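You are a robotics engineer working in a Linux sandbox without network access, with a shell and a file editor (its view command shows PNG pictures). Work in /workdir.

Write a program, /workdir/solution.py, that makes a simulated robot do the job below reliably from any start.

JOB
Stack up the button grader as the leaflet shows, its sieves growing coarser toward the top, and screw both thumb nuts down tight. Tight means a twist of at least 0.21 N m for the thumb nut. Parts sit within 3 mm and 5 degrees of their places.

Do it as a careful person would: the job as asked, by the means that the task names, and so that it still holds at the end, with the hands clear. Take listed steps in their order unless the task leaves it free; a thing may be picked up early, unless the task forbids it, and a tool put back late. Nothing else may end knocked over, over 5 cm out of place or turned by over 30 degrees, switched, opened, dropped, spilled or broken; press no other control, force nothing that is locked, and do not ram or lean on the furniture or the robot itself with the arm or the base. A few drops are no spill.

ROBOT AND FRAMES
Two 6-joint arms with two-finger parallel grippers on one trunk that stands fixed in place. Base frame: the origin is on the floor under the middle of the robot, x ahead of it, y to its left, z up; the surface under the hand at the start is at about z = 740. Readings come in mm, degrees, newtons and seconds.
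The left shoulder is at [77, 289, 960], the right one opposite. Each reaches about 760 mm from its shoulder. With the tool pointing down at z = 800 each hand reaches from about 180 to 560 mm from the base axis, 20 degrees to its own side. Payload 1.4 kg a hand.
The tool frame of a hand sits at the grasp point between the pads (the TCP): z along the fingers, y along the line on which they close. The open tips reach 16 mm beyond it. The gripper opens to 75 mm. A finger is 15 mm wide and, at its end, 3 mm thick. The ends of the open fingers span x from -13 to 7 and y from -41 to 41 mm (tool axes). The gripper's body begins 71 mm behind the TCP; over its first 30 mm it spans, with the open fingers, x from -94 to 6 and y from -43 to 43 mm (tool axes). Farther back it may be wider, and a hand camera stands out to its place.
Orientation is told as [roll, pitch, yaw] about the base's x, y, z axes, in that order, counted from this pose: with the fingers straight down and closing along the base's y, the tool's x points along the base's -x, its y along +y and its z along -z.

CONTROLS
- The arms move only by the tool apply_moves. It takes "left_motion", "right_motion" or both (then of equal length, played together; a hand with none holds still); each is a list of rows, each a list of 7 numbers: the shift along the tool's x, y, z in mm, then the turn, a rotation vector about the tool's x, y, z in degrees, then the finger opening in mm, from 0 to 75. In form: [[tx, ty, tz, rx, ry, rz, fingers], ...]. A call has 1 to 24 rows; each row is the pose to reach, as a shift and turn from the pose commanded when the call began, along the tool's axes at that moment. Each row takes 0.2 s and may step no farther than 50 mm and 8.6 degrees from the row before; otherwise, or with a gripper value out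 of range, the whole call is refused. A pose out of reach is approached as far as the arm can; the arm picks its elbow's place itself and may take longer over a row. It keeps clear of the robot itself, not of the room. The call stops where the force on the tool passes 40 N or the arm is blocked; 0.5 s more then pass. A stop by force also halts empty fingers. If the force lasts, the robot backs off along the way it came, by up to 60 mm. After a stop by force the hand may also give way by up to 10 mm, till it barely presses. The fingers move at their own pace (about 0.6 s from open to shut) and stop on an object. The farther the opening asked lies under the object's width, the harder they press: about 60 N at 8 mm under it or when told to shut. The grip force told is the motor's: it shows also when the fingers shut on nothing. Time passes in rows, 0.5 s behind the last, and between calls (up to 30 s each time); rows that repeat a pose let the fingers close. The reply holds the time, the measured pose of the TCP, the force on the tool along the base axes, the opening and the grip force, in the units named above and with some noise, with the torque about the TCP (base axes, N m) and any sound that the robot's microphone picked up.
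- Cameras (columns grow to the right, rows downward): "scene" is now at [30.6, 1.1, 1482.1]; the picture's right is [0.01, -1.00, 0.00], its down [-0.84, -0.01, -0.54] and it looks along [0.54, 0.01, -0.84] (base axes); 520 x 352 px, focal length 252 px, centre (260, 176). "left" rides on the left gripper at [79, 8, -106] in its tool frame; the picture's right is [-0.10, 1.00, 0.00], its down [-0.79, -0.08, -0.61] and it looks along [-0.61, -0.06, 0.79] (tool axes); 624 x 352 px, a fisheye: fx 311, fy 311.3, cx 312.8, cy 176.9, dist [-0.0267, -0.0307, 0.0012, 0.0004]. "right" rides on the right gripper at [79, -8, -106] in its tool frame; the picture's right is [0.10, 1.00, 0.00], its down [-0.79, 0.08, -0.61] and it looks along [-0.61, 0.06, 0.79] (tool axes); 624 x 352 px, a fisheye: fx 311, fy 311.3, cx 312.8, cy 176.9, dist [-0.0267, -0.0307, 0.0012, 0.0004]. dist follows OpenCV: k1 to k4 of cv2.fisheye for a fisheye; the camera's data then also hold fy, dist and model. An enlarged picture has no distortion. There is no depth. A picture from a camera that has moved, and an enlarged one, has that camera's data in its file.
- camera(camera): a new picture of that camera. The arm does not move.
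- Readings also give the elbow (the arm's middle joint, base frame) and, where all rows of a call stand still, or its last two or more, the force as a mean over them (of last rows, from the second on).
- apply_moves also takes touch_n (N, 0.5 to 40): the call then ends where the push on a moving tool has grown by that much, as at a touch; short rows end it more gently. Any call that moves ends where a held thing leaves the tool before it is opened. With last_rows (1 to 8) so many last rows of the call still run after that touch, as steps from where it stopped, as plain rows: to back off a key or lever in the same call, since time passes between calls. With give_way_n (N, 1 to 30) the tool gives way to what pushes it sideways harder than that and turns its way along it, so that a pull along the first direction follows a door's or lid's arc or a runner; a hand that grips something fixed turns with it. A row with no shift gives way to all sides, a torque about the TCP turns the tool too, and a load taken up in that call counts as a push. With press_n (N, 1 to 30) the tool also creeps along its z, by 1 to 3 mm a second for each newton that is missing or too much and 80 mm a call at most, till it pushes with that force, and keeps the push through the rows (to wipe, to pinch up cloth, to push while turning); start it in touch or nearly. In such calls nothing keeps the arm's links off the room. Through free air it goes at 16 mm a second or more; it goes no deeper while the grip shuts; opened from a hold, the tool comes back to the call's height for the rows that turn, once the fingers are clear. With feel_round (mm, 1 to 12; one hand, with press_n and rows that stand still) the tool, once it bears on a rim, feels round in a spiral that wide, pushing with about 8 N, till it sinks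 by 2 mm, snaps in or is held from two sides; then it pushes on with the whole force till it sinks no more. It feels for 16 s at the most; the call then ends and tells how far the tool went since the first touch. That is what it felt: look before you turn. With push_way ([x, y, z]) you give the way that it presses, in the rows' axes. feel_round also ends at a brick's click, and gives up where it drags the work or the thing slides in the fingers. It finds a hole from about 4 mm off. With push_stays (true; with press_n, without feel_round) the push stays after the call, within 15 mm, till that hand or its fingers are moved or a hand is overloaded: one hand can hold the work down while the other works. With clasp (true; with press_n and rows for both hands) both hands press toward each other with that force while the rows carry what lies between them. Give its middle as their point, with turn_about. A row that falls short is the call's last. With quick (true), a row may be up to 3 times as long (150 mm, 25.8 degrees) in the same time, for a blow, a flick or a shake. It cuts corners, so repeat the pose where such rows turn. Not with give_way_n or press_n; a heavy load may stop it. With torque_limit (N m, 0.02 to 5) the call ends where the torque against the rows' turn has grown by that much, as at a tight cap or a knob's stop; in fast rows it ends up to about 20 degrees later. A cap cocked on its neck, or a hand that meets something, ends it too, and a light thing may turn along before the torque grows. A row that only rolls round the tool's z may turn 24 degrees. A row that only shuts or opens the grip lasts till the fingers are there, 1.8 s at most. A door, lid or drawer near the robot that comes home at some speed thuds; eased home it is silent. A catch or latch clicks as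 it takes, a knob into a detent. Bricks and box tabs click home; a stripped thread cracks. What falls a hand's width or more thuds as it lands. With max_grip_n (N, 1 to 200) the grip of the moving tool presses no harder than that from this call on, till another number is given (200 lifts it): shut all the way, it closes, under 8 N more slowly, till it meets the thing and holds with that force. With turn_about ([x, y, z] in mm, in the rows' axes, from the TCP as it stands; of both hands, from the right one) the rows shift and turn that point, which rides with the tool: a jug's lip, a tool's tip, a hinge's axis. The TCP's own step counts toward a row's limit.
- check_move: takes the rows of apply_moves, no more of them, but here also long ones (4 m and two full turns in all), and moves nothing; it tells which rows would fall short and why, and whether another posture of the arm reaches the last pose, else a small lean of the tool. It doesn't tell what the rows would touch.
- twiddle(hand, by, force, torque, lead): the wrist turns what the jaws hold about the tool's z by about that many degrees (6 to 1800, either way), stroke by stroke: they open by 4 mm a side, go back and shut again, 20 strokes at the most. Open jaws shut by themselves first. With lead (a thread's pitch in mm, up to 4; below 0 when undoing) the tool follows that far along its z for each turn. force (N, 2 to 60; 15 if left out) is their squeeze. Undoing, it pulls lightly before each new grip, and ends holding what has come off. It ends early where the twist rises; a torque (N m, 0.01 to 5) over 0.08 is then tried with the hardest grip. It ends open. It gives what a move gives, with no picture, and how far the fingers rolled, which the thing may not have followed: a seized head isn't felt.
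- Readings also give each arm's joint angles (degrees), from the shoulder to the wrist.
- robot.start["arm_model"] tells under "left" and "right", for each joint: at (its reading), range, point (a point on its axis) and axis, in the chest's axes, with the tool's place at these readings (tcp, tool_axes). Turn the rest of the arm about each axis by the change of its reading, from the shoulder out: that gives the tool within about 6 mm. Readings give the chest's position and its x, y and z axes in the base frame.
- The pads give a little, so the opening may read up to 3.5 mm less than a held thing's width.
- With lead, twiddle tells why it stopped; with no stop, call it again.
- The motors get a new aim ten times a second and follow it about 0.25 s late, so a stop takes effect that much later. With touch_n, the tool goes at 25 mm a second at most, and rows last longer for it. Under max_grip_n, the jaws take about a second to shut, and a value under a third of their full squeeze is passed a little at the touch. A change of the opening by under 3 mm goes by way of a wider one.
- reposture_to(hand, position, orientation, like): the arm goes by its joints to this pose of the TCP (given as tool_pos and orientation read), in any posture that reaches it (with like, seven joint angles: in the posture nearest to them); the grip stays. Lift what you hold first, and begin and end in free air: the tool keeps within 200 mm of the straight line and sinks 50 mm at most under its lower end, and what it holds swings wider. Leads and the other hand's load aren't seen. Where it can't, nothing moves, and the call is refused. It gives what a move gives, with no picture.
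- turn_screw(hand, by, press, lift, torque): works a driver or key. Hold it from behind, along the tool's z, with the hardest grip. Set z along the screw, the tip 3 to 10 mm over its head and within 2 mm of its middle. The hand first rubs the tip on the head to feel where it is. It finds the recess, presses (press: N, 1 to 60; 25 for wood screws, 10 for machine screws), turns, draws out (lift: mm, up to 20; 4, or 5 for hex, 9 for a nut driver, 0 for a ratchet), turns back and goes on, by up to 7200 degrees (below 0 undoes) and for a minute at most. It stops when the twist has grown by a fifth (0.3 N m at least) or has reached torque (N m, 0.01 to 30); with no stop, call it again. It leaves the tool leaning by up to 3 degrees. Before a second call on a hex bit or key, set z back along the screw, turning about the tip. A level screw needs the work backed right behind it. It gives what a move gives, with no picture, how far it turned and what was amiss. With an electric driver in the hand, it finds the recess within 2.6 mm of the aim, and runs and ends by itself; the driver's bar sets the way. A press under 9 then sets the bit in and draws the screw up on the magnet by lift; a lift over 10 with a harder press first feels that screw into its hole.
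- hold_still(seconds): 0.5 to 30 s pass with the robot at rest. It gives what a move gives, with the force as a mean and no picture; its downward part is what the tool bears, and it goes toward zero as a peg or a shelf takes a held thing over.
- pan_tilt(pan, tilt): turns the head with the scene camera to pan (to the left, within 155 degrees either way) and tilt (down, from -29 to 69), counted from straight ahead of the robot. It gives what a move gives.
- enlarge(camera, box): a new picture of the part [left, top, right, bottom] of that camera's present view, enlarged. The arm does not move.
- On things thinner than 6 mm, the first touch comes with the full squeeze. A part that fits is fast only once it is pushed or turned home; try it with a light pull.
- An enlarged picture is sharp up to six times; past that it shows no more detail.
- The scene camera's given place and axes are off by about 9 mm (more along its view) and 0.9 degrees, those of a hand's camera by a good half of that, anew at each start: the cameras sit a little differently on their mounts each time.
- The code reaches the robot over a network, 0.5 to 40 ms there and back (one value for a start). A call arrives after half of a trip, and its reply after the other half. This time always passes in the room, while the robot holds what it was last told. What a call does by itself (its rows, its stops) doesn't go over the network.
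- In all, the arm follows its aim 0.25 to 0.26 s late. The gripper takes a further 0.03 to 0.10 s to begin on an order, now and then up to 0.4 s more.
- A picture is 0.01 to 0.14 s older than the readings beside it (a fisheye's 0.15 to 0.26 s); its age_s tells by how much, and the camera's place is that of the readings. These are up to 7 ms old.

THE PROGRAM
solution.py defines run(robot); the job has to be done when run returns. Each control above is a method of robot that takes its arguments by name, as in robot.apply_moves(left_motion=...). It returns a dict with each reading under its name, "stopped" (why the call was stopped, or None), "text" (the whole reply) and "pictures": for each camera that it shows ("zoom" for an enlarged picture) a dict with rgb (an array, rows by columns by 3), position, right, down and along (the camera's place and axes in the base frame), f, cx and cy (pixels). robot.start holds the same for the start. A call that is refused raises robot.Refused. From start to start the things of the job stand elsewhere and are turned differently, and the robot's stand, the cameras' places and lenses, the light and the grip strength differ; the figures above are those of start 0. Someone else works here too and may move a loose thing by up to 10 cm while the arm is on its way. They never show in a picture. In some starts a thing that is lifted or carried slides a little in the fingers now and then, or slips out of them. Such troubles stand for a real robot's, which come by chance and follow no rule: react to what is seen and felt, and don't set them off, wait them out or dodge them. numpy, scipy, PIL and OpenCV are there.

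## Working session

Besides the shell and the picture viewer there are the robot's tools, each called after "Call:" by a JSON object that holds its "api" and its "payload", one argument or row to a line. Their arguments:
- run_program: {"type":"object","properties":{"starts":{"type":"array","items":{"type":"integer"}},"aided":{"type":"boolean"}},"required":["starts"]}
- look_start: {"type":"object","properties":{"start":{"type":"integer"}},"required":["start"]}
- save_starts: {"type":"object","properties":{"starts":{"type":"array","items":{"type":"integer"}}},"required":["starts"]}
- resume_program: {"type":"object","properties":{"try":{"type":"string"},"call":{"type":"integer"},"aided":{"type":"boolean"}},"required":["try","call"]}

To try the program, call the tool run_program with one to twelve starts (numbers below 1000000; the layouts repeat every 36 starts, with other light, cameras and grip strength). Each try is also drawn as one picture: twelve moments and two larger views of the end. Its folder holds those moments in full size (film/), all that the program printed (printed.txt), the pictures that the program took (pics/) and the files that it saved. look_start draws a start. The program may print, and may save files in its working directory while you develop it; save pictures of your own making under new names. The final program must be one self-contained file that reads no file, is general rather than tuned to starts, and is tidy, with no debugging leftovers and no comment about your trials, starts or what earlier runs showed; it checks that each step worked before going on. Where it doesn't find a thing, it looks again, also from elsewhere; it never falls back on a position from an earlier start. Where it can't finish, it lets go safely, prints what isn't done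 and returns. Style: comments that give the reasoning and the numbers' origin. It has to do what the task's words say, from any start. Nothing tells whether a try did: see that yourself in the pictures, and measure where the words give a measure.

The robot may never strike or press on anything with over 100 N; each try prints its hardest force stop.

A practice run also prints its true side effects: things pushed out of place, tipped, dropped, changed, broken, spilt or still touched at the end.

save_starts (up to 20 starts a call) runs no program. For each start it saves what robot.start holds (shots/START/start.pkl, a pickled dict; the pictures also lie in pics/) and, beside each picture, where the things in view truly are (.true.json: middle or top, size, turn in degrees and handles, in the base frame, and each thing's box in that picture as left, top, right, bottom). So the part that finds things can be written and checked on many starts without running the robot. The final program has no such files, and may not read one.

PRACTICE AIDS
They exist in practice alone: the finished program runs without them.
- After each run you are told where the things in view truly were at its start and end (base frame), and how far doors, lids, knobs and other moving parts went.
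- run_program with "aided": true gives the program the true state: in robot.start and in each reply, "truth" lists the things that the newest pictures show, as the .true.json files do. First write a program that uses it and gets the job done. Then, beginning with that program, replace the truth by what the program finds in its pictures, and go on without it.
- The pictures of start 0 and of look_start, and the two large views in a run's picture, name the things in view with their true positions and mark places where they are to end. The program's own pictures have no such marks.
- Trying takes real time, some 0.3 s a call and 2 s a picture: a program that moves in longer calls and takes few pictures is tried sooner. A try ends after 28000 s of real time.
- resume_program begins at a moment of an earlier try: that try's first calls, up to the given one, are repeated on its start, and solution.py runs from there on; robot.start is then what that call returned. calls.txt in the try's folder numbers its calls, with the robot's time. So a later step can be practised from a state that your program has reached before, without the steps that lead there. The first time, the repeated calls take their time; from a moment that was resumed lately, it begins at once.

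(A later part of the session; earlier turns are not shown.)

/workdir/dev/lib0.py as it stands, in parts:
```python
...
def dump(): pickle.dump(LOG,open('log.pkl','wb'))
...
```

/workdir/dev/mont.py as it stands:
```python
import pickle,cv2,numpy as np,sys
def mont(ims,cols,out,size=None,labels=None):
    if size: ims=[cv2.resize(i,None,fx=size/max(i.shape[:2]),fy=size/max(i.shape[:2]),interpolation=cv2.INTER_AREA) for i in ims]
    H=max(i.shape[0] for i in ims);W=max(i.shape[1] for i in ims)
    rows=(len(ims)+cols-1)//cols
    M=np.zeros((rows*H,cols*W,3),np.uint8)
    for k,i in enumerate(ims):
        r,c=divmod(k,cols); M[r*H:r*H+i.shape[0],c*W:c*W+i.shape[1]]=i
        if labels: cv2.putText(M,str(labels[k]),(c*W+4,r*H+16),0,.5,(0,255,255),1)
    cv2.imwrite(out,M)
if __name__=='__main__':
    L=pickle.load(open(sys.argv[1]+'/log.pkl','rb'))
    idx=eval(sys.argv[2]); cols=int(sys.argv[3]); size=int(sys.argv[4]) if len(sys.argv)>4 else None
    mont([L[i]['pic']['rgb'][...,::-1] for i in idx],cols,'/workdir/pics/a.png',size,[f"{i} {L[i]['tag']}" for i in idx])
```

```bash
cd /workdir/dev && cat > fit1.py <<'EOF'
import math, pickle
import numpy as np, cv2
from scipy.spatial.transform import Rotation as Rot
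np.set_printoptions(precision=2,suppress=True,linewidth=170)
def pose(p=(0,0,0),R=None):
    T=np.eye(4); T[:3,3]=p
    if R is not None: T[:3,:3]=R
    return T
def rm(v): return cv2.Rodrigues(np.radians(np.asarray(v,float)))[0]
def rv(R): return Rot.from_matrix(R[:3,:3]).as_rotvec(degrees=True)
def inv(T): return pose(-T[:3,:3].T@T[:3,3],T[:3,:3].T)
def carry(T,P): return P@T[:3,:3].T+T[:3,3]
def nudge(x): return pose(x[:3],rm(x[3:6]))
COL=dict(pink=((.35,.5,.1),(.95,.85,-.8),.25),purple=((0,.65,0),(.03,1,-.8),.2),teal=((-.7,.12,0),(-1.3,.05,-.8),.2),
 orange=((.12,-.38,.2),(.45,-.9,-.6),.18),brass=((0,-.5,.3),(.1,-.8,-.7),.2),grey=((-.2,.25,.6),(-.2,.25,-.5),.12),white=((-.18,.23,.7),(-.17,.22,0),.11),
 dark=((-.08,.13,-1.),(-.15,.22,-1.8),.14),green=((-.39,.2,-.1),(-.37,.2,-1.1),.11))
class View:
    def __init__(s,pic):
        s.rgb=pic['rgb']; s.img=cv2.GaussianBlur(pic['rgb'].astype(np.float32),(0,0),.8)
        s.f=pic['f']; s.c=np.array([pic['cx']-.5,pic['cy']-.5])
        u,_,vt=np.linalg.svd(np.array([pic['right'],pic['down'],pic['along']]).T)
        s.T=pose(pic['position'],u@vt)
        l=np.log(s.img+12);F=np.stack([l[...,0]-l[...,1],l[...,2]-l[...,1],l.mean(-1)],-1);P=F[::4,::4].reshape(-1,3);w=np.array([.2,-.28,4.9])
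        for r in (.14,.1,.07):
            m=(np.linalg.norm(P[:,:2]-w[:2],axis=1)<r)&(P[:,2]>4.2)
            if m.mean()>.05: w=np.median(P[m],0)
        s.F=(F-w).astype(np.float32);s.M={};s.wood=w
    def member(s,c):
        if c not in s.M:
            a,b,tau=COL[c];k=np.float32([1,1,.35]);a=np.float32(a)*k;d=np.float32(b)*k-a;F=s.F*k-a
            t=np.clip(F@d/(d@d),0,1);s.M[c]=np.clip(1.5-np.linalg.norm(F-t[...,None]*d,axis=2)/tau,0,1).astype(np.float32)
        return s.M[c]
    def pix(s,X): return s.c+s.f*X[...,:2]/X[...,2:]
def hits(solids,P,d,lo,hi,e):
    d=np.where(abs(d)<1e-9,1e-9,d); out=np.zeros(len(P),bool)
    for sol in solids:
        if len(sol)==5:
            x,ri,ro,z0,z1=sol
            a=(z0+e-P[:,2])/d[:,2];b=(z1-e-P[:,2])/d[:,2]
            t0=np.maximum(np.minimum(a,b),lo);t1=np.minimum(np.maximum(a,b),hi)
            q=P[:,:2]-[x,0];v=d[:,:2]
            tm=np.clip(-(q*v).sum(1)/(v*v).sum(1),t0,t1)
            r=lambda t:np.linalg.norm(q+t[:,None]*v,axis=1)
            out|=(t0<=t1)&(r(tm)<ro-e)&(np.maximum(r(t0),r(t1))>ri+e)
        else:
            a=(np.array(sol[0])+e-P)/d;b=(np.array(sol[1])-e-P)/d
            out|=np.maximum(np.minimum(a,b).max(1),lo)<=np.minimum(np.maximum(a,b).min(1),hi)
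    return out
class Shape:
    def __init__(s,col,skin,solids,rings=(),walls=(),lines=()): s.col=col;s.skin=skin;s.rings=rings;s.walls=walls;s.lines=lines;s.solids=solids
    def samples(s,eye,step,counts=None):
        P=[];D=[];N=[]
        for x,r,z in s.rings:
            n=counts[len(N)] if counts else int(2*np.pi*r/step)+3;N.append(n);a=np.linspace(0,2*np.pi,n,endpoint=False)
            P.append(np.c_[x+r*np.cos(a),r*np.sin(a),z+0*a]);D.append(np.c_[-np.sin(a),np.cos(a),0*a])
        lines=list(s.lines)
        for x,r,z0,z1 in s.walls:
            d=math.hypot(eye[0]-x,eye[1]); b=math.atan2(eye[1],eye[0]-x); c=math.acos(min(1,r/d))
            for e in (b-c,b+c): lines.append(([x+r*math.cos(e),r*math.sin(e),z0],[x+r*math.cos(e),r*math.sin(e),z1]))
        for p,q in lines:
            p=np.array(p,float);q=np.array(q,float);m=counts[len(N)] if counts else int(np.linalg.norm(q-p)/step)+1;N.append(m);t=(np.arange(m)[:,None]+.5)/m
            P.append(p+t*(q-p));D.append(np.tile((q-p)/np.linalg.norm(q-p),(m,1)))
        return np.vstack(P),np.vstack(D),N
def trace(v,shape,T,gap=9):
    eye=inv(T)[:3,3];step=gap*np.linalg.norm(eye)/v.f;P,D,N=shape.samples(eye,step)
    side=np.cross(D,eye-P);side/=np.linalg.norm(side,axis=1)[:,None]
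    uv=v.pix(carry(T,P));tg=v.pix(carry(T,P+.01*D))-uv
    tg/=np.linalg.norm(tg,axis=1)[:,None]+1e-12; nrm=np.c_[-tg[:,1],tg[:,0]]
    nrm*=np.sign(((v.pix(carry(T,P+.01*side))-uv)*nrm).sum(1))[:,None]
    sg=hits(shape.skin,P-.3*side,eye-P,-9,9,0)*1.-hits(shape.skin,P+.3*side,eye-P,-9,9,0)
    nrm*=np.where(sg<0,-1,1)[:,None]
    H,W=v.img.shape[:2]
    ok=~hits(shape.solids,P,eye-P,0,1,.25)&(uv>3).all(1)&(uv[:,0]<W-4)&(uv[:,1]<H-4)
    return dict(P=P,N=N,uv=uv,nrm=nrm,ok=ok,sil=sg!=0)
def measure(v,shape,T,reach):
    m=trace(v,shape,T);uv=m['uv'];nrm=m['nrm']
    t=np.arange(-reach-3,reach+3.01,.5,dtype=np.float32)
    xy=(uv[:,None,:]+t[None,:,None]*nrm[:,None,:]).astype(np.float32)
    c=cv2.remap(v.img,xy[...,0],xy[...,1],cv2.INTER_CUBIC,borderMode=cv2.BORDER_REPLICATE)
    mm=cv2.remap(v.member(shape.col),xy[...,0],xy[...,1],cv2.INTER_LINEAR,borderMode=cv2.BORDER_REPLICATE)
    g=np.linalg.norm(c[:,7:-3]-c[:,3:-7],axis=2)/2;t=t[6:-6];G=g[:,1:-1]
    stp=np.clip(mm[:,1:-11]-mm[:,11:-1],0,1)
    pk=(G>=g[:,:-2])&(G>g[:,2:])&(G>1.5)
    st=pk*G/(G+5)*np.where(m['sil'][:,None],stp+(.15 if reach<=3 else 0),.4 if reach<=3 else 0)
    sc=st*np.exp(-.5*(t/(reach*.7))**2)
    j=sc.argmax(1);i=np.arange(len(j));a,b,c=g[i,j],g[i,j+1],g[i,j+2]
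    off=t[j]+.25*(a-c)/np.minimum(a-2*b+c,-1e-6)
    found=m['ok']&(sc.max(1)>.01)
    m.update(found=found,off=np.where(found,off,0),w=found*st[i,j]);return m
def fit(layout,x0,sigma,reaches=(24,16,10,6,4,3,2,2),shp=False):
    x0=np.array(x0,float);x=x0.copy();sigma=np.array(sigma,float)
    for reach in reaches:
        M=[measure(v,s,T,reach) for v,s,T in layout(x)]
        def pts(x): return np.vstack([v.pix(carry(T,s.samples(inv(T)[:3,3],0,m['N'])[0] if shp else m['P'])) for (v,s,T),m in zip(layout(x),M)])
        nrm=np.vstack([m['nrm'] for m in M]);off=np.concatenate([m['off'] for m in M]);w=np.concatenate([m['w'] for m in M])
        u0=pts(x);J=[]
        for i in range(len(x)):
            y=x.copy();y[i]+=1e-3;J.append(((pts(y)-u0)*nrm).sum(1)*1e3)
        J=np.array(J).T;d=np.zeros(len(x))
        for k in (2,1,.6,.4,.3):
            r=off-J@d;W=w/(1+(r/max(.6,k*reach*.6))**2)**2/max(.5,reach*.15)**2
            A=J.T@(J*W[:,None])+np.diag(sigma**-2.)
            d=np.linalg.solve(A,J.T@(W*off)+(x0-x)/sigma**2)
        x+=d
    M=[measure(v,s,T,2) for v,s,T in layout(x)]
    return x,np.sqrt(np.diag(np.linalg.inv(A))),M
def coarse(v,shape,T,reach,scales=(1,)):
    k=4;mem=cv2.resize(v.member(shape.col),None,fx=1/k,fy=1/k,interpolation=cv2.INTER_AREA)
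    m=trace(v,shape,T);ok=m['sil'];uv=m['uv'][ok];nr=m['nrm'][ok];best=(-1e9,);c=v.pix(T[:3,3]);R=int(reach/k);pad=600
    mem=cv2.copyMakeBorder(mem,pad,pad,pad,pad,cv2.BORDER_REPLICATE)
    for sc in scales:
        S=0
        for sg in (1,-1):
            for x,y in np.clip(np.round((c+(uv-c)*sc-sg*7*nr+.5)/k-.5).astype(int)+pad,R,np.array(mem.shape[::-1])-R-1): S=S+sg*mem[y-R:y+R+1,x-R:x+R+1]
        j=np.unravel_index(S.argmax(),S.shape)
        if S.max()>best[0]: best=(S.max(),(j[1]-R)*k,(j[0]-R)*k,sc)
    z=T[2,3]/best[3];U=T.copy();U[:3,3]=np.r_[(c+best[1:3]-v.c)/v.f*z,z];return U
def draw(v,ms,k=1):
    im=cv2.resize(v.rgb[...,::-1],None,fx=k,fy=k,interpolation=cv2.INTER_CUBIC)
    for m in ms if isinstance(ms,list) else [ms]:
      for u,o,f,d,sl in zip(m['uv'],m['ok'],m['found'],m['off'],m['sil']):
        if o: cv2.circle(im,(int((u[0]+.5)*k*16-8),int((u[1]+.5)*k*16-8)),24,((0,255,0) if sl else (255,255,0)) if f and abs(d)<1 else (0,0,255),-1,cv2.LINE_AA,4)
    return im
def rect(a,b,z): 
    c=[(a,b,z),(-a,b,z),(-a,-b,z),(a,-b,z)];return [(c[i],c[i-1]) for i in range(4)]
EOF
cat > geo.py <<'EOF'
from fit1 import *
from mont import mont
import sys
L=pickle.load(open('../runs/004_start0/log.pkl','rb'))
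TR={}
for l in L:
    for t in l['truth']: TR[(t['name'],tuple(t['centre']))]=t
def sieve(p,c): return Shape(c,[(0,0,50,p['zs'],31)],[(0,47,50,p['zs'],31),(0,0,46,0,p['zs'])],[(0,50,31),(0,p['ri'],31),(0,p['rw'],31-p['ch']),(0,50,p['zs']),(0,p['rs'],0)],[(0,50,p['zs'],31)])
def pan(p,c): return Shape('grey',[(0,0,50,30.99,31)],[(0,46,50,p['zs'],30),(0,0,46,0,p['zs'])],[(0,50,31),(0,p['ri'],31),(0,50,p['zs']),(0,p['rw'],31-p['ch'])],[(0,50,p['zs'],31)])
def lid(p,c): return Shape('white',[(0,0,50,8.99,9)],[(0,0,50,p['z0'],9),(0,0,p['rk'],0,p['zk'])],[(0,50,9),(0,50,p['z0']),(0,p['rk'],p['zk']),(0,p['rt'],p['h']),(0,p['rk'],9)],[(0,p['rk'],9,p['zk'])])
def collar(p,c): return Shape('dark',[(0,0,11,0,p['h'])],[(0,p['ri'],11,1,9),(0,p['rc'],11,0,10)],[(0,11,p['h']),(0,11,0),(0,p['rc'],p['h']),(0,p['ri'],p['zc']),(0,p['ri'],p['h']-p['zc'])],[(0,11,0,p['h'])])
def nut(p,c):
    so=[(0,0,15.6,p['z0'],p['z1']),(0,0,p['rh'],0,p['z0'])]
    return Shape('brass',so,so,[(0,15.6,p['z1']),(0,15.6,p['z0']),(0,p['rh'],0)],[(0,15.6,p['z0'],p['z1']),(0,p['rh'],0,p['z0'])])
def bar(p,c): return Shape('grey',[((-83,-p['b'],11.99),(83,p['b'],12))],[((-83,-16,0),(83,16,12))],[(0,p['rm'],12),(p['x'],p['rc'],12),(-p['x'],p['rc'],12)],[],rect(83,p['b'],12)+rect(83,p['b'],0))
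def base(p,c):
    bx=[((-85,-p['b'],0),(85,p['b'],p['h']))]
    return Shape('green',bx,bx+[(0,p['ri'],p['ro'],p['h'],p['zr'])]+[(x,0,4,0,175) for x in (p['x'],-p['x'])],[(0,p['ro'],p['zr']),(0,p['ri'],p['zr']),(0,p['ro'],p['h']),(0,p['ri'],p['h']),(p['x'],3.5,175),(-p['x'],3.5,175)],[(x,p['r'],p['h'],150) for x in (p['x'],-p['x'])],rect(85,p['b'],p['h'])+rect(85,p['b'],0))
JOBS=dict(sieve=(sieve,dict(ri=47.5,rw=46,ch=1.5,zs=6,rs=45.5),[(3,'teal'),(4,'orange'),(5,'purple'),(2,'pink'),(15,'teal'),(16,'teal'),(17,'purple'),(36,'orange'),(37,'pink'),(31,'pink')]),
 pan=(pan,dict(ri=47.5,zs=6,rw=46,ch=1.5),[(1,'pan'),(12,'pan'),(13,'pan'),(14,'pan')]),
 lid=(lid,dict(z0=5,rk=8,zk=33,rt=6,h=35),[(6,'lid'),(31,'lid'),(33,'lid'),(34,'lid')]),
 collar=(collar,dict(h=10,rc=5.3,ri=4.4,zc=9),[(20,'collar',346),(21,'collar',346),(30,'collar',386)]),
 nut=(nut,dict(z1=19.5,z0=9,rh=10),[(18,'nut',360),(19,'nut',360),(29,'nut',330),(32,'nut',330),(11,'nut',360)]),
 bar=(bar,dict(b=16,rm=10,x=67,rc=5.3),[(7,'bar'),(22,'bar'),(23,'bar'),(24,'bar')]),
 base=(base,dict(b=57.5,h=12,ro=50,ri=46,zr=18,x=67,r=4),[(0,'base'),(24,'base'),(25,'base'),(28,'base')]))
ims=[]
for job in sys.argv[1:]:
    mk,p0,vs=JOBS[job];keys=list(p0);V=[];T0=[]
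    for i,nm,*xx in vs:
        v=View(L[i]['pic']);t=[t for (n,c),t in TR.items() if nm in n and 'box' not in n and 'shirt' not in n and (not xx or c[0]==xx[0])][0]
        W=pose([*t['centre'][:2],740],rm([0,0,t['yaw']]));T=coarse(v,mk(p0,nm),inv(v.T)@W,260 if i>11 else 60,(.9,.93,.96,1,1.04,1.08,1.12) if i>11 else (1,))
        x,sd,M=fit(lambda x:[(v,mk(p0,nm),T@nudge(x))],np.zeros(6),[10]*3+[3]*3,(24,16,10,7,5,4))
        V.append((v,nm));T0.append(T@nudge(x))
    k=len(keys)
    lay=lambda x:[(v,mk(dict(zip(keys,x)),nm),T@nudge(x[k+6*j:k+6*j+6])) for j,((v,nm),T) in enumerate(zip(V,T0))]
    x,sd,M=fit(lay,list(p0.values())+[0]*6*len(V),[1.5]*k+([10]*3+[3]*3)*len(V),(10,8,6,4,3,3,3,3,2,2),True)
    print(job,{a:f'{b:.2f}+-{c:.2f}' for a,b,c in zip(keys,x,sd)})
    ims+=[draw(v,m) for (v,_),m in zip(V,M)]
mont(ims,6,'../pics/a.png',330)
EOF
python3 geo.py sieve pan lid collar nut bar base
```

```text
sieve {'ri': '47.46+-0.01', 'rw': '46.46+-0.01', 'ch': '1.01+-0.02', 'zs': '6.95+-0.02', 'rs': '46.32+-0.04'}
pan {'ri': '47.45+-0.01', 'zs': '6.94+-0.05', 'rw': '46.48+-0.02', 'ch': '1.12+-0.04'}
lid {'z0': '9.00+-0.02', 'rk': '7.81+-0.03', 'zk': '33.37+-0.09', 'rt': '5.84+-0.07', 'h': '35.27+-0.08'}
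collar {'h': '9.72+-0.03', 'rc': '5.30+-0.01', 'ri': '4.50+-0.01', 'zc': '9.20+-0.04'}
nut {'z1': '19.67+-0.07', 'z0': '9.53+-0.06', 'rh': '9.63+-0.07'}
bar {'b': '16.09+-0.03', 'rm': '10.02+-0.06', 'x': '66.99+-0.06', 'rc': '5.39+-0.04'}
base {'b': '55.25+-0.06', 'h': '12.10+-0.17', 'ro': '50.14+-0.09', 'ri': '48.87+-0.08', 'zr': '20.64+-0.15', 'x': '67.57+-0.07', 'r': '3.82+-0.04'}
```

View /workdir/pics/a.png

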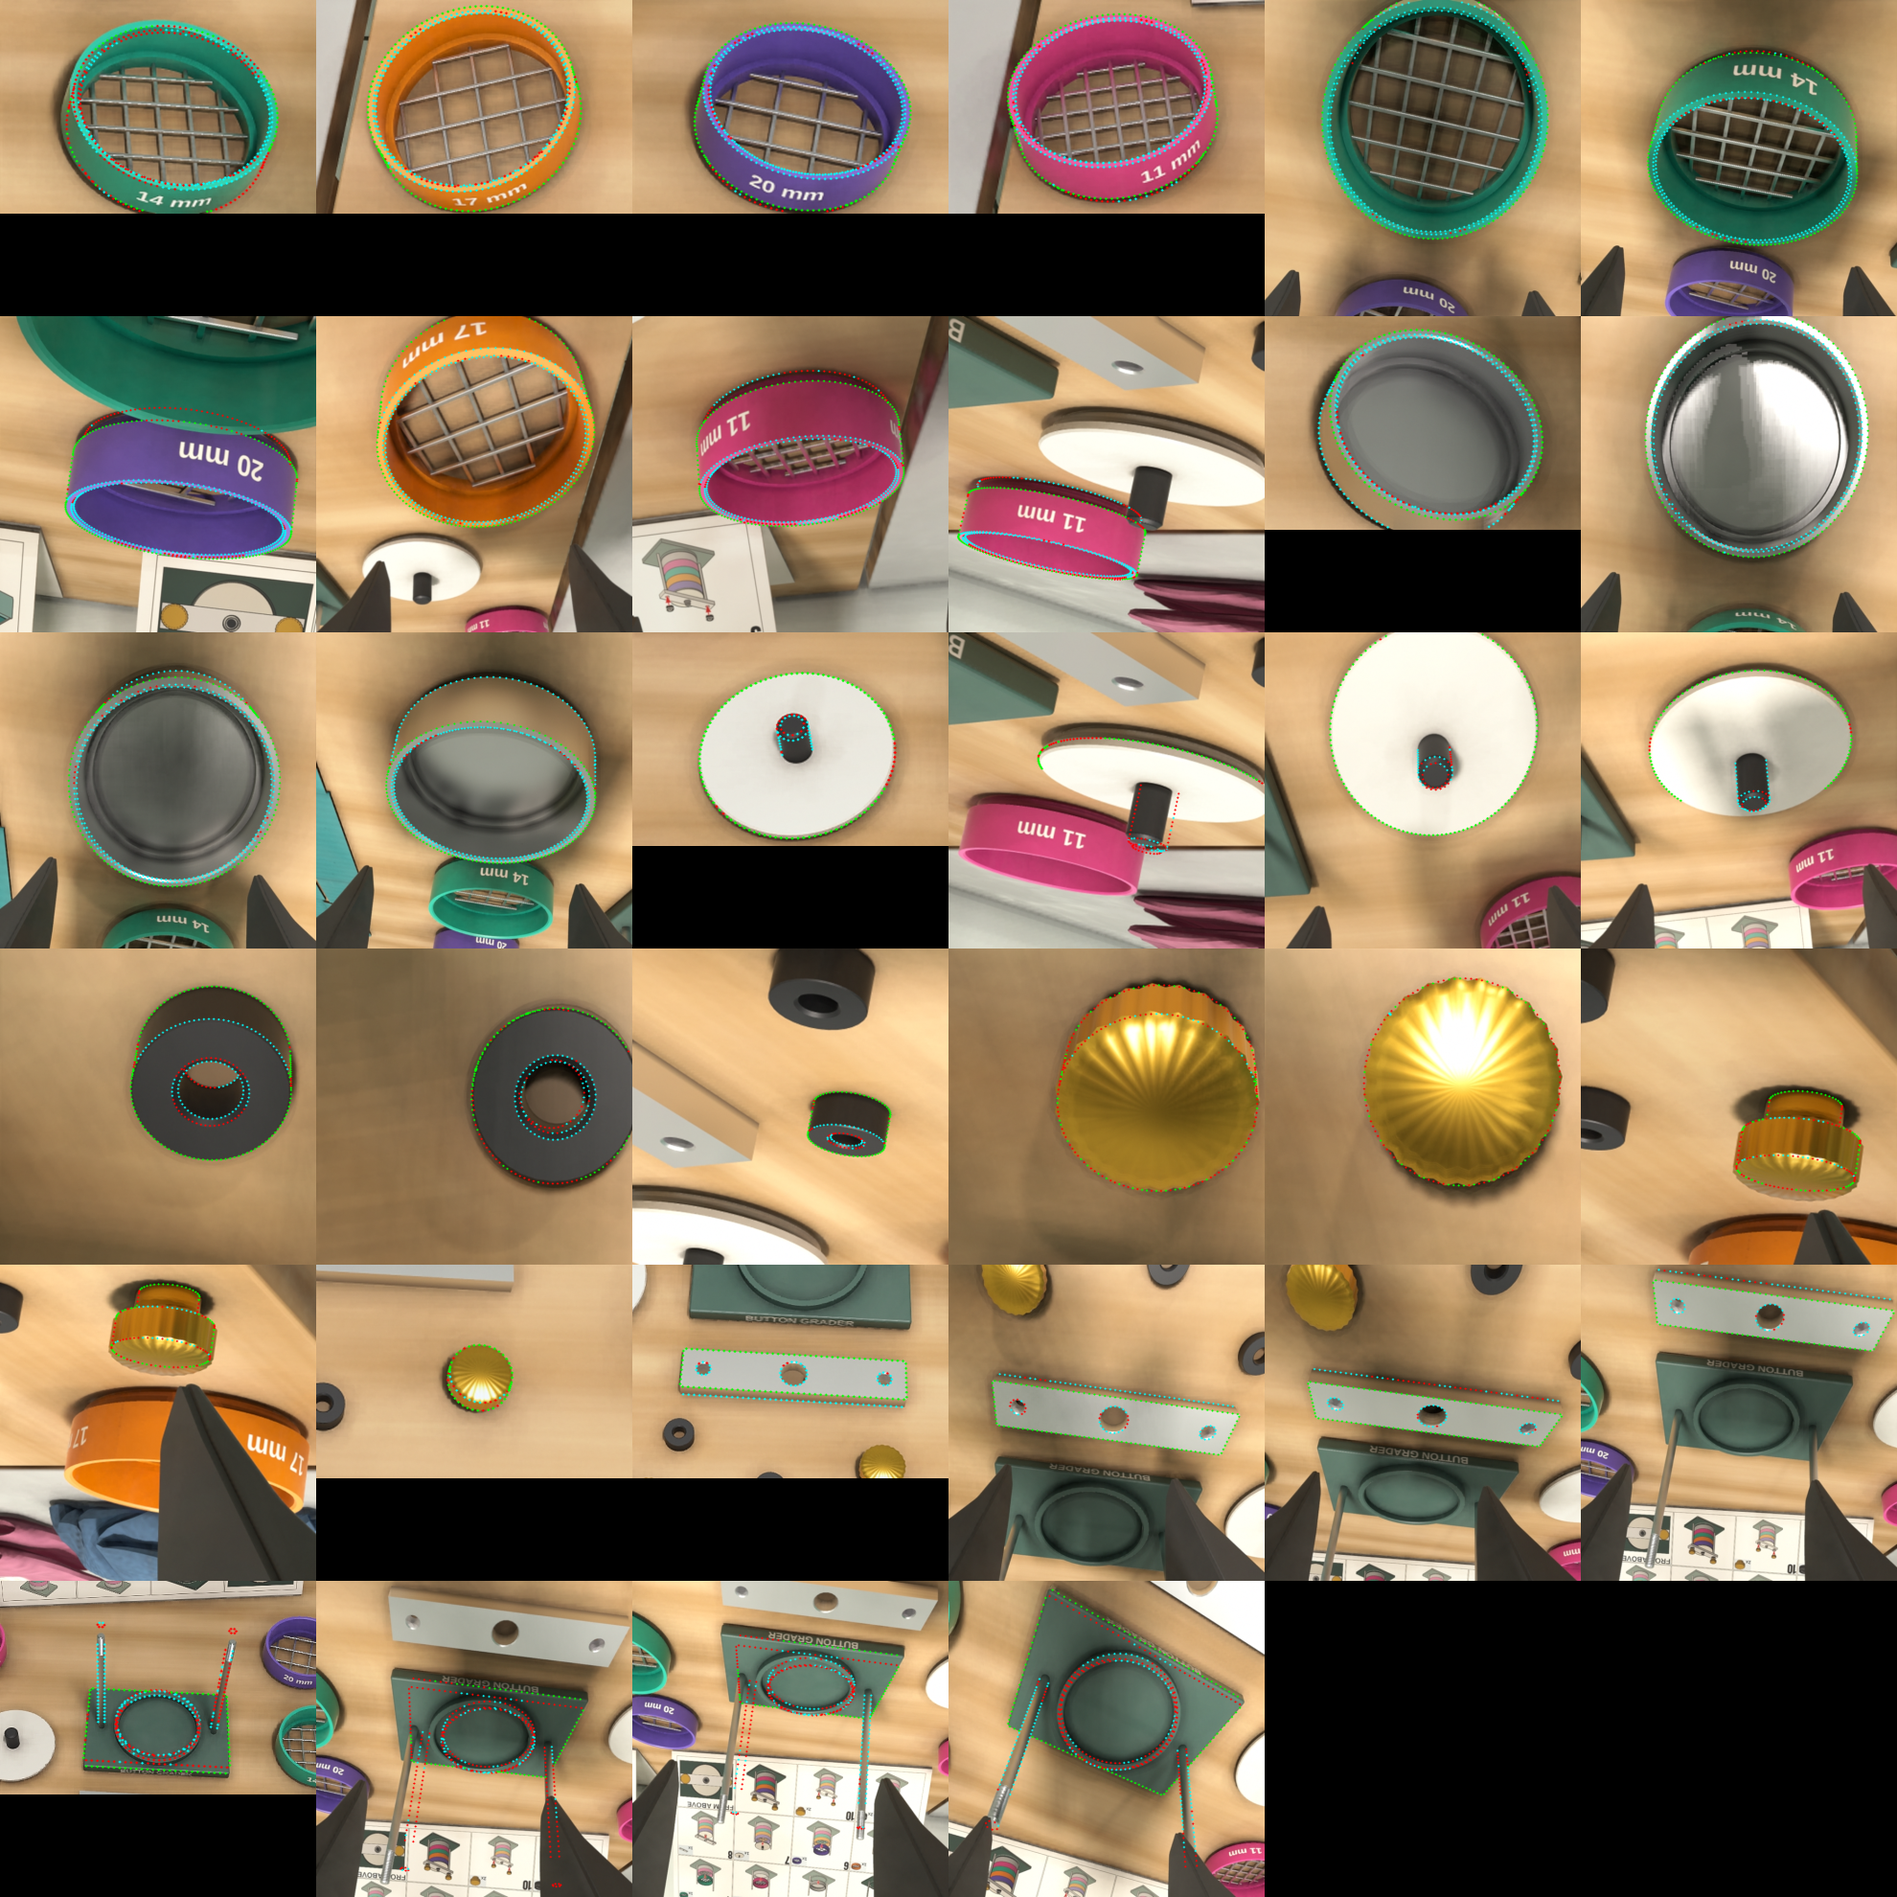

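```bash
cd /workdir/dev && python3 - <<'EOF'
import re
s=open('geo.py').read()
s=s.replace("Shape('white',[(0,0,50,8.99,9)],[(0,0,50,p['z0'],9),(0,0,p['rk'],0,p['zk'])],[(0,50,9),(0,50,p['z0']),(0,p['rk'],p['zk']),(0,p['rt'],p['h']),(0,p['rk'],9)],[(0,p['rk'],9,p['zk'])])",
"Shape('white',[(0,0,50,p['z0'],p['z1'])],[(0,0,50,p['z0'],p['z1']),(0,0,p['rk'],0,p['zk'])],[(0,50,p['z1']),(0,50,p['z0']),(0,p['rk'],p['zk']),(0,p['rt'],35),(0,p['rk'],p['z1']+.1),(0,46,0)],[(0,p['rk'],p['z1'],p['zk'])])")
s=s.replace("dict(z0=5,rk=8,zk=33,rt=6,h=35)","dict(z0=7,z1=10.5,rk=8,zk=33,rt=6)")
s=s.replace("dict(b=57.5,h=12,ro=50,ri=46,zr=18,x=67,r=4)","dict(b=57.5,h=16,ro=52,ri=46.5,zr=23,x=67,r=4)").replace("mont(ims,6,'../pics/a.png',330)","mont(ims,4,'../pics/a.png',480)")
s=s.replace("(24,16,10,7,5,4))","(40,30,24,16,10,7,5,4))").replace("[10]*3+[3]*3,(40","[20]*3+[4]*3,(40")
open('geo.py','w').write(s)
s=open('fit1.py').read()
s=s.replace("teal=((-.7,.12,0),(-1.3,.05,-.8),.2)","teal=((-.55,.12,-.1),(-1.3,.05,-.8),.17)").replace("green=((-.39,.2,-.1),(-.37,.2,-1.1),.11)","green=((-.39,.2,-.1),(-.3,.13,-1.1),.13)")
open('fit1.py','w').write(s)
EOF
python3 geo.py lid base
```

```text
lid {'z0': '7.29+-0.04', 'z1': '10.28+-0.04', 'rk': '7.88+-0.02', 'zk': '33.36+-0.06', 'rt': '5.53+-0.05'}
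base {'b': '56.15+-0.05', 'h': '7.48+-0.12', 'ro': '49.46+-0.07', 'ri': '46.38+-0.07', 'zr': '18.91+-0.14', 'x': '67.49+-0.05', 'r': '3.76+-0.03'}
```

View /workdir/pics/a.png

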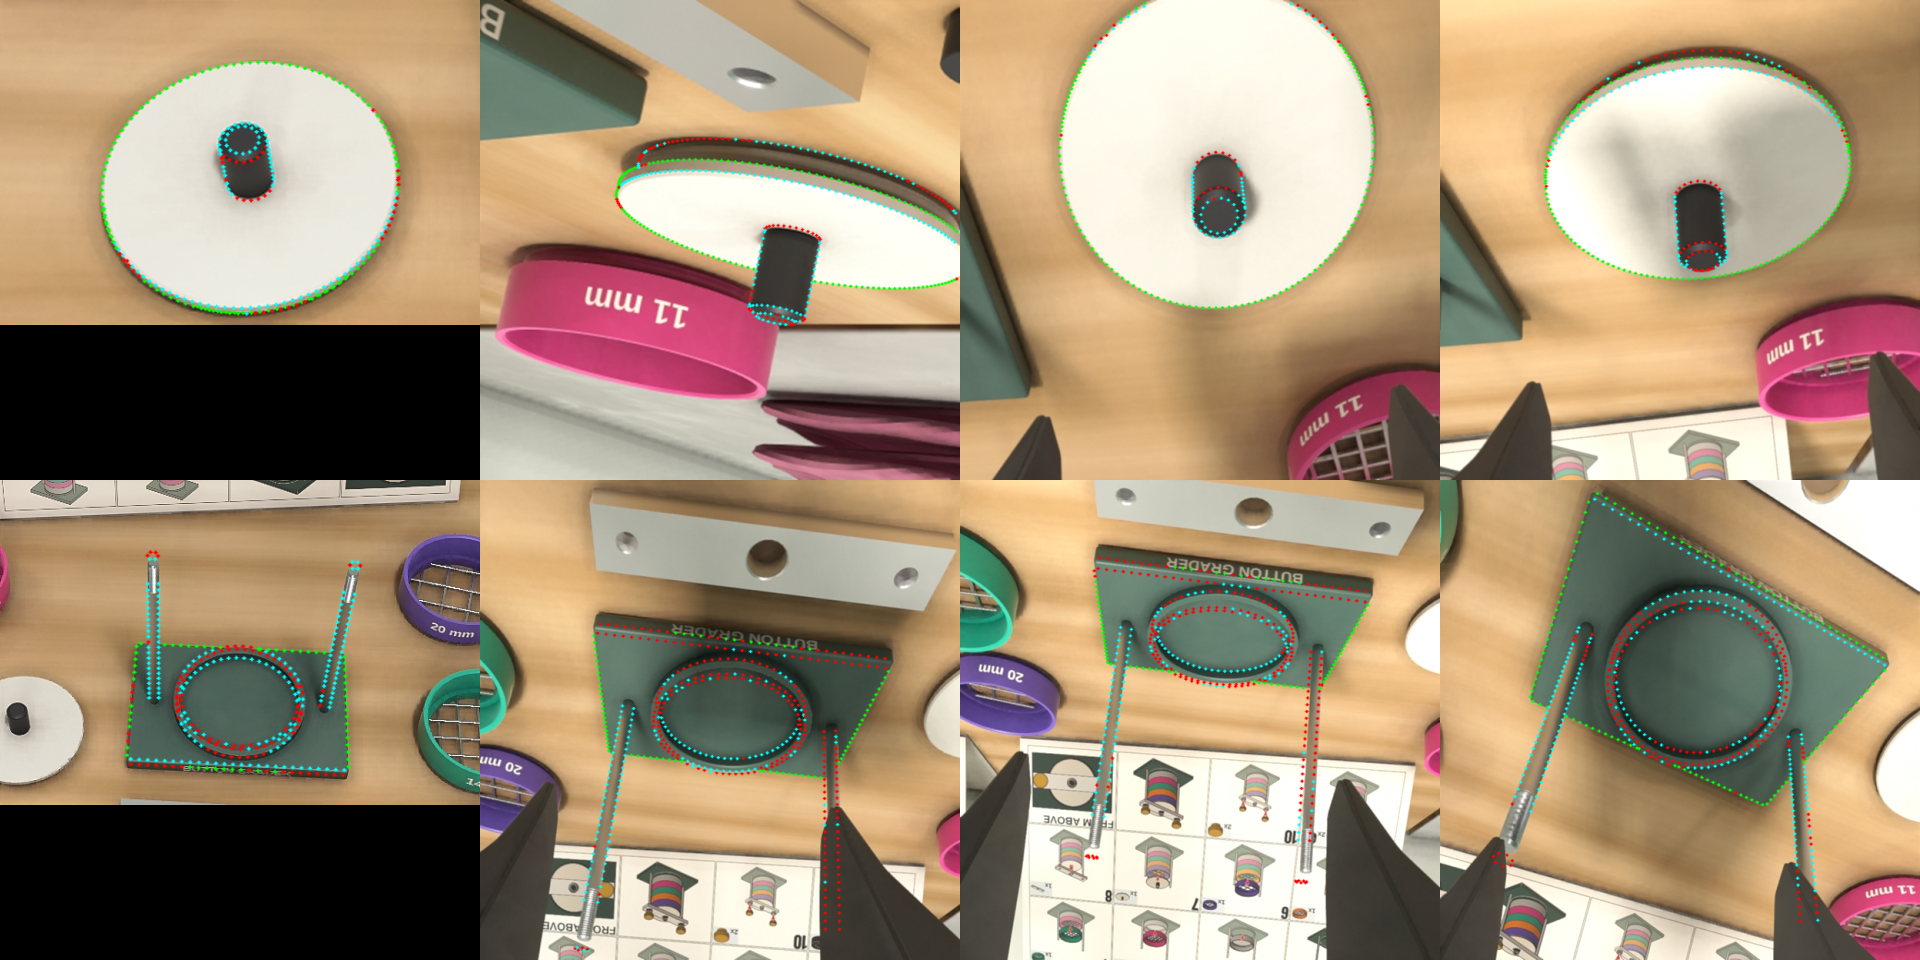

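```bash
cd /workdir/dev && python3 - <<'EOF'
from fit1 import *
L=pickle.load(open('../runs/004_start0/log.pkl','rb'))
for i,pts in ((24,[(200,190),(480,228),(260,260),(330,320),(190,172),(400,195)]),(0,[(170,320),(350,322),(330,200),(145,310)]),(25,[(210,100),(500,135)]),(20,[(420,110),(330,300),(300,130)]),(3,[(130,260),(300,320),(430,230),(300,60)]),(16,[(330,130),(190,250),(500,260)])):
    v=View(L[i]['pic']);print(i,v.wood,[v.F[y,x] for x,y in pts])
EOF
sed -i "s/green=((-.39,.2,-.1),(-.3,.13,-1.1),.13)/green=((-.38,.19,-.2),(-.26,.09,-.95),.14)/" fit1.py
sed -i "s/dict(b=57.5,h=16,ro=52,ri=46.5,zr=23,x=67,r=4)/dict(b=57.5,h=12,ro=51,ri=46.5,zr=19,x=67,r=4)/" geo.py
python3 geo.py base
```

```text
24 [ 0.2  -0.32  5.13] [array([-0.23,  0.09, -0.8 ], dtype=float32), array([-0.32,  0.19, -0.84], dtype=float32), array([-0.38,  0.2 , -0.75], dtype=float32), array([-0.41,  0.2 , -0.56], dtype=float32), array([ 0.01,  0.01, -0.22], dtype=float32), array([ 0.01, -0.01, -0.91], dtype=float32)]
0 [ 0.2  -0.31  5.01] [array([ 0.01, -0.  , -0.12], dtype=float32), array([-0.09,  0.04, -0.82], dtype=float32), array([-0.39,  0.21, -0.61], dtype=float32), array([-0.25,  0.11, -0.84], dtype=float32)]
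25 [ 0.2  -0.33  5.24] [array([-0.24,  0.08, -0.81], dtype=float32), array([-0.26,  0.12, -0.88], dtype=float32)]
20 [ 0.2  -0.34  4.97] [array([-0.05,  0.12, -0.85], dtype=float32), array([-0.2 ,  0.29, -0.7 ], dtype=float32), array([-0.01,  0.08, -0.57], dtype=float32)]
3 [ 0.19 -0.3   5.06] [array([-0.69,  0.02, -0.45], dtype=float32), array([-1.01,  0.08, -0.4 ], dtype=float32), array([-0.64,  0.05, -0.67], dtype=float32), array([-1.23,  0.1 , -0.48], dtype=float32)]
16 [ 0.19 -0.33  5.05] [array([-0.72,  0.08, -0.76], dtype=float32), array([-0.05, -0.04, -1.14], dtype=float32), array([-1.26,  0.13, -0.28], dtype=float32)]
base {'b': '56.10+-0.08', 'h': '12.45+-0.09', 'ro': '49.84+-0.09', 'ri': '49.48+-0.09', 'zr': '22.32+-0.12', 'x': '67.21+-0.30', 'r': '4.00+-1.50'}
```

View /workdir/pics/a.png

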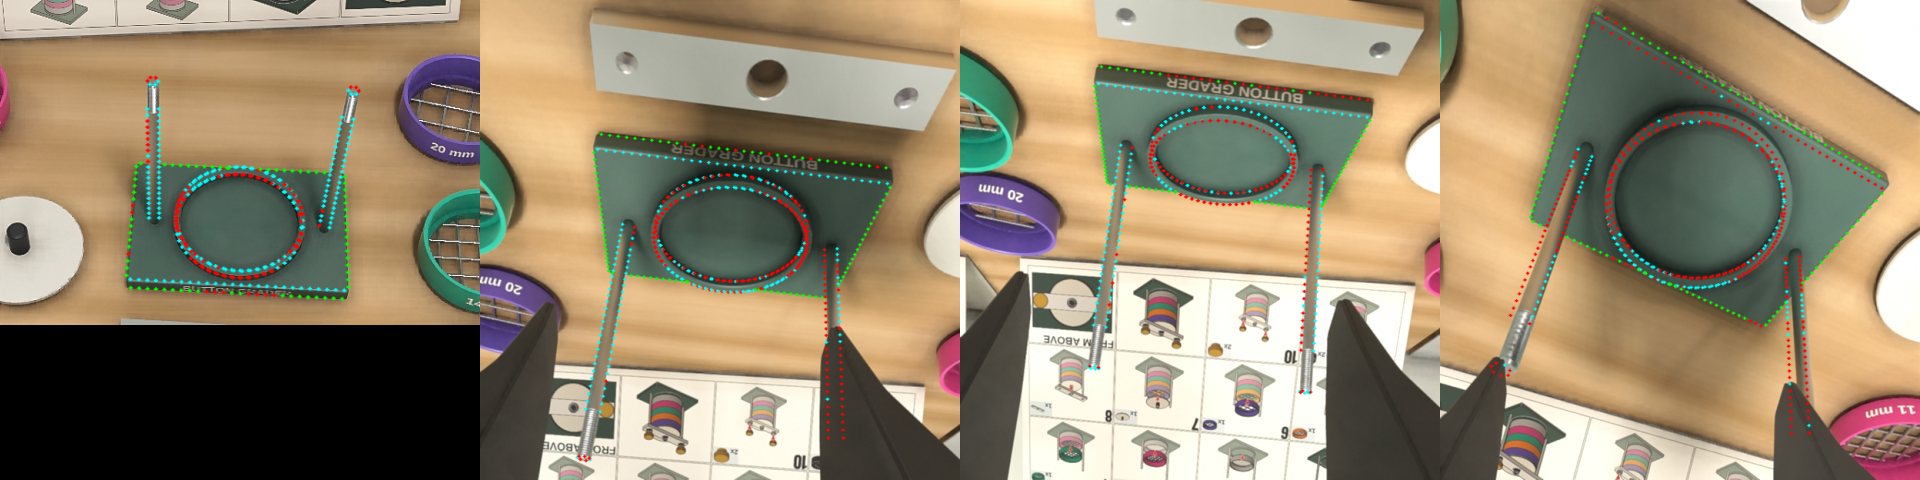

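```bash
cd /workdir/dev && cat > shapes1.py <<'EOF'
from fit1 import *
def sieve(c): return Shape(c,[(0,0,50,7,31)],[(0,46.5,50,7,30.2),(0,47.5,50,7,31),(0,0,46,0,7)],[(0,50,31),(0,47.5,31),(0,46.5,30),(0,50,7)],[(0,50,7,31)])
SH={c+' sieve':sieve(c) for c in('pink','teal','orange','purple')}
SH['catch pan']=sieve('grey');SH['catch pan'].skin=[(0,0,50,30.99,31)]
SH['grader lid']=Shape('white',[(0,0,50,7,10)],[(0,0,50,7,10),(0,0,8,0,33)],[(0,50,10),(0,50,7)],[(0,8,10,33)])
SH['collar']=Shape('dark',[(0,0,11,.2,9.8)],[(0,4.5,11,1,9),(0,5.3,11,0,10)],[(0,11,9.8),(0,11,.2),(0,5.3,10)],[(0,11,0,10)])
so=[(0,0,15.6,9.5,19.7),(0,0,9.7,0,9.5)]
SH['thumb nut']=Shape('brass',so,so,[(0,15.6,19.7),(0,15.6,9.5),(0,9.7,0)],[(0,15.6,9.5,19.7),(0,9.7,0,9.5)])
SH['clamp bar']=Shape('grey',[((-83,-16,11.99),(83,16,12))],[((-83,-16,0),(83,16,12))],[(0,10,12),(67,5.4,12),(-67,5.4,12)],[],rect(83,16,12))
def base(p):
    bx=[((-p['a'],-p['b'],p['z0']),(p['a'],p['b'],p['h']))]
    return Shape('green',bx,bx+[(0,p['ri'],p['ro'],p['h'],p['zr'])]+[(x,0,4,0,175) for x in (p['x'],-p['x'])],[(0,p['ro'],p['zr']),(0,p['ri'],p['zr']),(p['x'],3.3,p['top']),(-p['x'],3.3,p['top'])],[(x,p['r'],p['h'],150) for x in (p['x'],-p['x'])],rect(p['a'],p['b'],p['h'])+rect(p['a'],p['b'],p['z0']))
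BP=dict(a=85,b=57.5,z0=1,h=12,ro=51,ri=46.5,zr=19,x=67,r=4,top=175)
def coarse_cam(v,items,Tc,reach):
    # one shift of the picture for all things together
    k=4;R=int(reach/k);pad=400;S=0
    for sh,W in items:
        T=inv(Tc)@W
        if T[2,3]<60: continue
        m=trace(v,sh,T);ok=m['sil']&m['ok'];uv=m['uv'][ok];nr=m['nrm'][ok]
        mem=cv2.copyMakeBorder(cv2.resize(v.member(sh.col),None,fx=1/k,fy=1/k,interpolation=cv2.INTER_AREA),pad,pad,pad,pad,cv2.BORDER_REPLICATE)
        for sg in (1,-1):
            for x,y in np.round((uv-sg*9*nr+.5)/k-.5).astype(int)+pad: S=S+sg*mem[y-R:y+R+1,x-R:x+R+1]
    j=np.unravel_index(S.argmax(),S.shape);d=np.array([j[1]-R,j[0]-R])*k
    return Tc@pose(R=rm(np.degrees([d[1]/v.f,-d[0]/v.f,0])))
EOF
cat > geo2.py <<'EOF'
from shapes1 import *
from mont import mont
out=[];ims=[]
for s in (3,6,9):
    L=pickle.load(open(f'../runs/006_start{s}/log.pkl','rb'))
    TR=[t for t in L[1]['truth'] if t['name'] in SH];B=[t for t in L[1]['truth'] if t['name']=='grader base'][0]
    W=[pose([*t['centre'][:2],740],rm([0,0,t['yaw']])) for t in TR];S=[SH[t['name']] for t in TR]
    V=[View(L[i]['pic']) for i in (1,2,3,4)];C=[]
    for v in V:
        Tc=coarse_cam(v,list(zip(S,W)),v.T,60)
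        x,sd,M=fit(lambda x:[(v,sh,inv(Tc@nudge(x))@w) for sh,w in zip(S,W) if (inv(Tc)@w)[2,3]>80],np.zeros(6),[15]*3+[3]*3,(30,20,14,10,7,5,4,3,3))
        C.append(Tc@nudge(x));E=inv(v.T)@C[-1];print(s,'cam err',E[:3,3],rv(E))
    def lay(x): 
        return [(v,sh,inv(c@nudge(x[6*i:]))@w@nudge([*x[24+3*j:26+3*j],0,0,0,x[26+3*j]])) for i,(v,c) in enumerate(zip(V,C)) for j,(sh,w) in enumerate(zip(S,W)) if (inv(c)@w)[2,3]>80]
    x,sd,M=fit(lay,np.zeros(24+3*len(W)),([15]*3+[3]*3)*4+[.4,.4,.5]*len(W),(4,3,2,2))
    C=[c@nudge(x[6*i:]) for i,c in enumerate(C)]
    print('obj',x[24:].reshape(-1,3)[:,:2].ravel())
    for v,c in zip(V,C): E=inv(v.T)@c;print(s,'cam err',E[:3,3],rv(E))
    out.append((V,C,pose([*B['centre'][:2],740],rm([0,0,B['yaw']]))))
pickle.dump(out,open('/tmp/geo2.pkl','wb'))
EOF
cat > geo3.py <<'EOF'
from shapes1 import *
from mont import mont
out=pickle.load(open('/tmp/geo2.pkl','rb'));keys=list(BP);k=len(keys)
def lay(x): return [(v,base(dict(zip(keys,x))),inv(c)@w@nudge([*x[k+3*j:k+2+3*j],0,0,0,x[k+2+3*j]])) for j,(V,C,w) in enumerate(out) for v,c in list(zip(V,C))[1:]]
x,sd,M=fit(lay,list(BP.values())+[0]*9,[1.5]*k+[.5]*9,(5,4,3,3,3,3,3,2,2),True)
print({a:f'{b:.2f}+-{c:.2f}' for a,b,c in zip(keys,x,sd)},x[k:])
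ims=[]
for (v,s,T),m in zip(lay(x),M):
    im=draw(v,m,2);u=(v.pix(carry(T,np.array([0,0,60.])))*2).astype(int);u=np.clip(u,250,np.array(im.shape[1::-1])-250);ims.append(im[u[1]-250:u[1]+250,u[0]-250:u[0]+250])
mont(ims[:6],3,'../pics/a.png')
EOF
time python3 geo2.py; python3 geo3.py
```

```text
3 cam err [-3.66 10.08 -6.2 ] [ 0.19  0.37 -0.1 ]
3 cam err [-0.61 10.1  -4.88] [ 0.19  0.16 -0.01]
3 cam err [-3.01 -9.09 -1.9 ] [-0.26  0.57 -1.43]
3 cam err [-8.75  6.87 -8.87] [2.46 0.42 1.73]
obj [-0.1   0.22 -0.35  0.06  0.07  0.06  0.17  0.01 -0.19 -0.35 -0.22  0.21  0.43 -0.34  0.01  0.24  0.2   0.03  0.58 -0.24  0.06 -0.28]
3 cam err [-3.08 11.09 -6.73] [ 0.26  0.32 -0.09]
3 cam err [ 0.26 10.52 -5.88] [ 0.21  0.1  -0.  ]
3 cam err [-3.2  -8.18 -2.26] [-0.12  0.6  -1.39]
3 cam err [-8.88  6.36 -9.5 ] [2.37 0.43 1.72]
6 cam err [-0.36  2.81  0.86] [ 0.65 -0.42 -0.27]
6 cam err [0.81 2.68 1.83] [ 0.62 -0.51 -0.16]
6 cam err [-2.61  0.14  6.  ] [-2.16 -0.08  1.35]
6 cam err [10.81 -1.2   8.99] [-2.17  0.81 -1.96]
obj [-0.17 -0.49  0.14  0.56  0.51  0.21 -0.24  0.04  0.02  0.11 -0.46  0.04  0.43  0.45 -0.14 -0.08 -0.1   0.43 -0.34 -0.55 -0.06  0.14]
6 cam err [1.91 1.81 0.48] [ 0.58 -0.57 -0.22]
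6 cam err [2.32 1.49 0.95] [ 0.55 -0.6  -0.15]
6 cam err [-2.33  0.62  5.8 ] [-2.12 -0.09  1.33]
6 cam err [10.23 -1.42  8.79] [-2.22  0.84 -1.92]
9 cam err [-9.34 -3.83  2.8 ] [-0.42 -0.83  0.3 ]
9 cam err [-5.25 -4.08  4.12] [-0.45 -1.1   0.38]
9 cam err [ 1.09  0.15 -8.68] [ 3.41  0.18 -2.61]
9 cam err [ 8.36 -0.76 -0.22] [-0.27 -0.11  1.57]
obj [-0.07  0.21 -0.32  0.17 -0.14 -0.01 -0.22 -0.1  -0.43 -0.17  0.09  0.1  -0.39 -0.03  0.32  0.06 -0.15  0.36 -0.24 -0.23  0.41  0.09]
9 cam err [-9.49 -3.15  2.69] [-0.37 -0.82  0.32]
9 cam err [-7.17 -3.22  3.36] [-0.39 -0.98  0.38]
9 cam err [ 0.98  0.38 -9.03] [ 3.42  0.21 -2.59]
9 cam err [ 9.12 -0.49 -0.62] [-0.27 -0.21  1.52]
{'a': '84.88+-0.06', 'b': '57.36+-0.05', 'z0': '2.84+-0.15', 'h': '12.81+-0.08', 'ro': '51.79+-0.08', 'ri': '46.75+-0.09', 'zr': '20.61+-0.11', 'x': '67.01+-0.07', 'r': '3.69+-0.05', 'top': '175.20+-0.19'} [-0.12 -0.03  0.15  0.15  0.27 -0.18  0.12  0.29  0.46]
real	0m8.132s
user	0m8.641s
sys	0m0.911s
```

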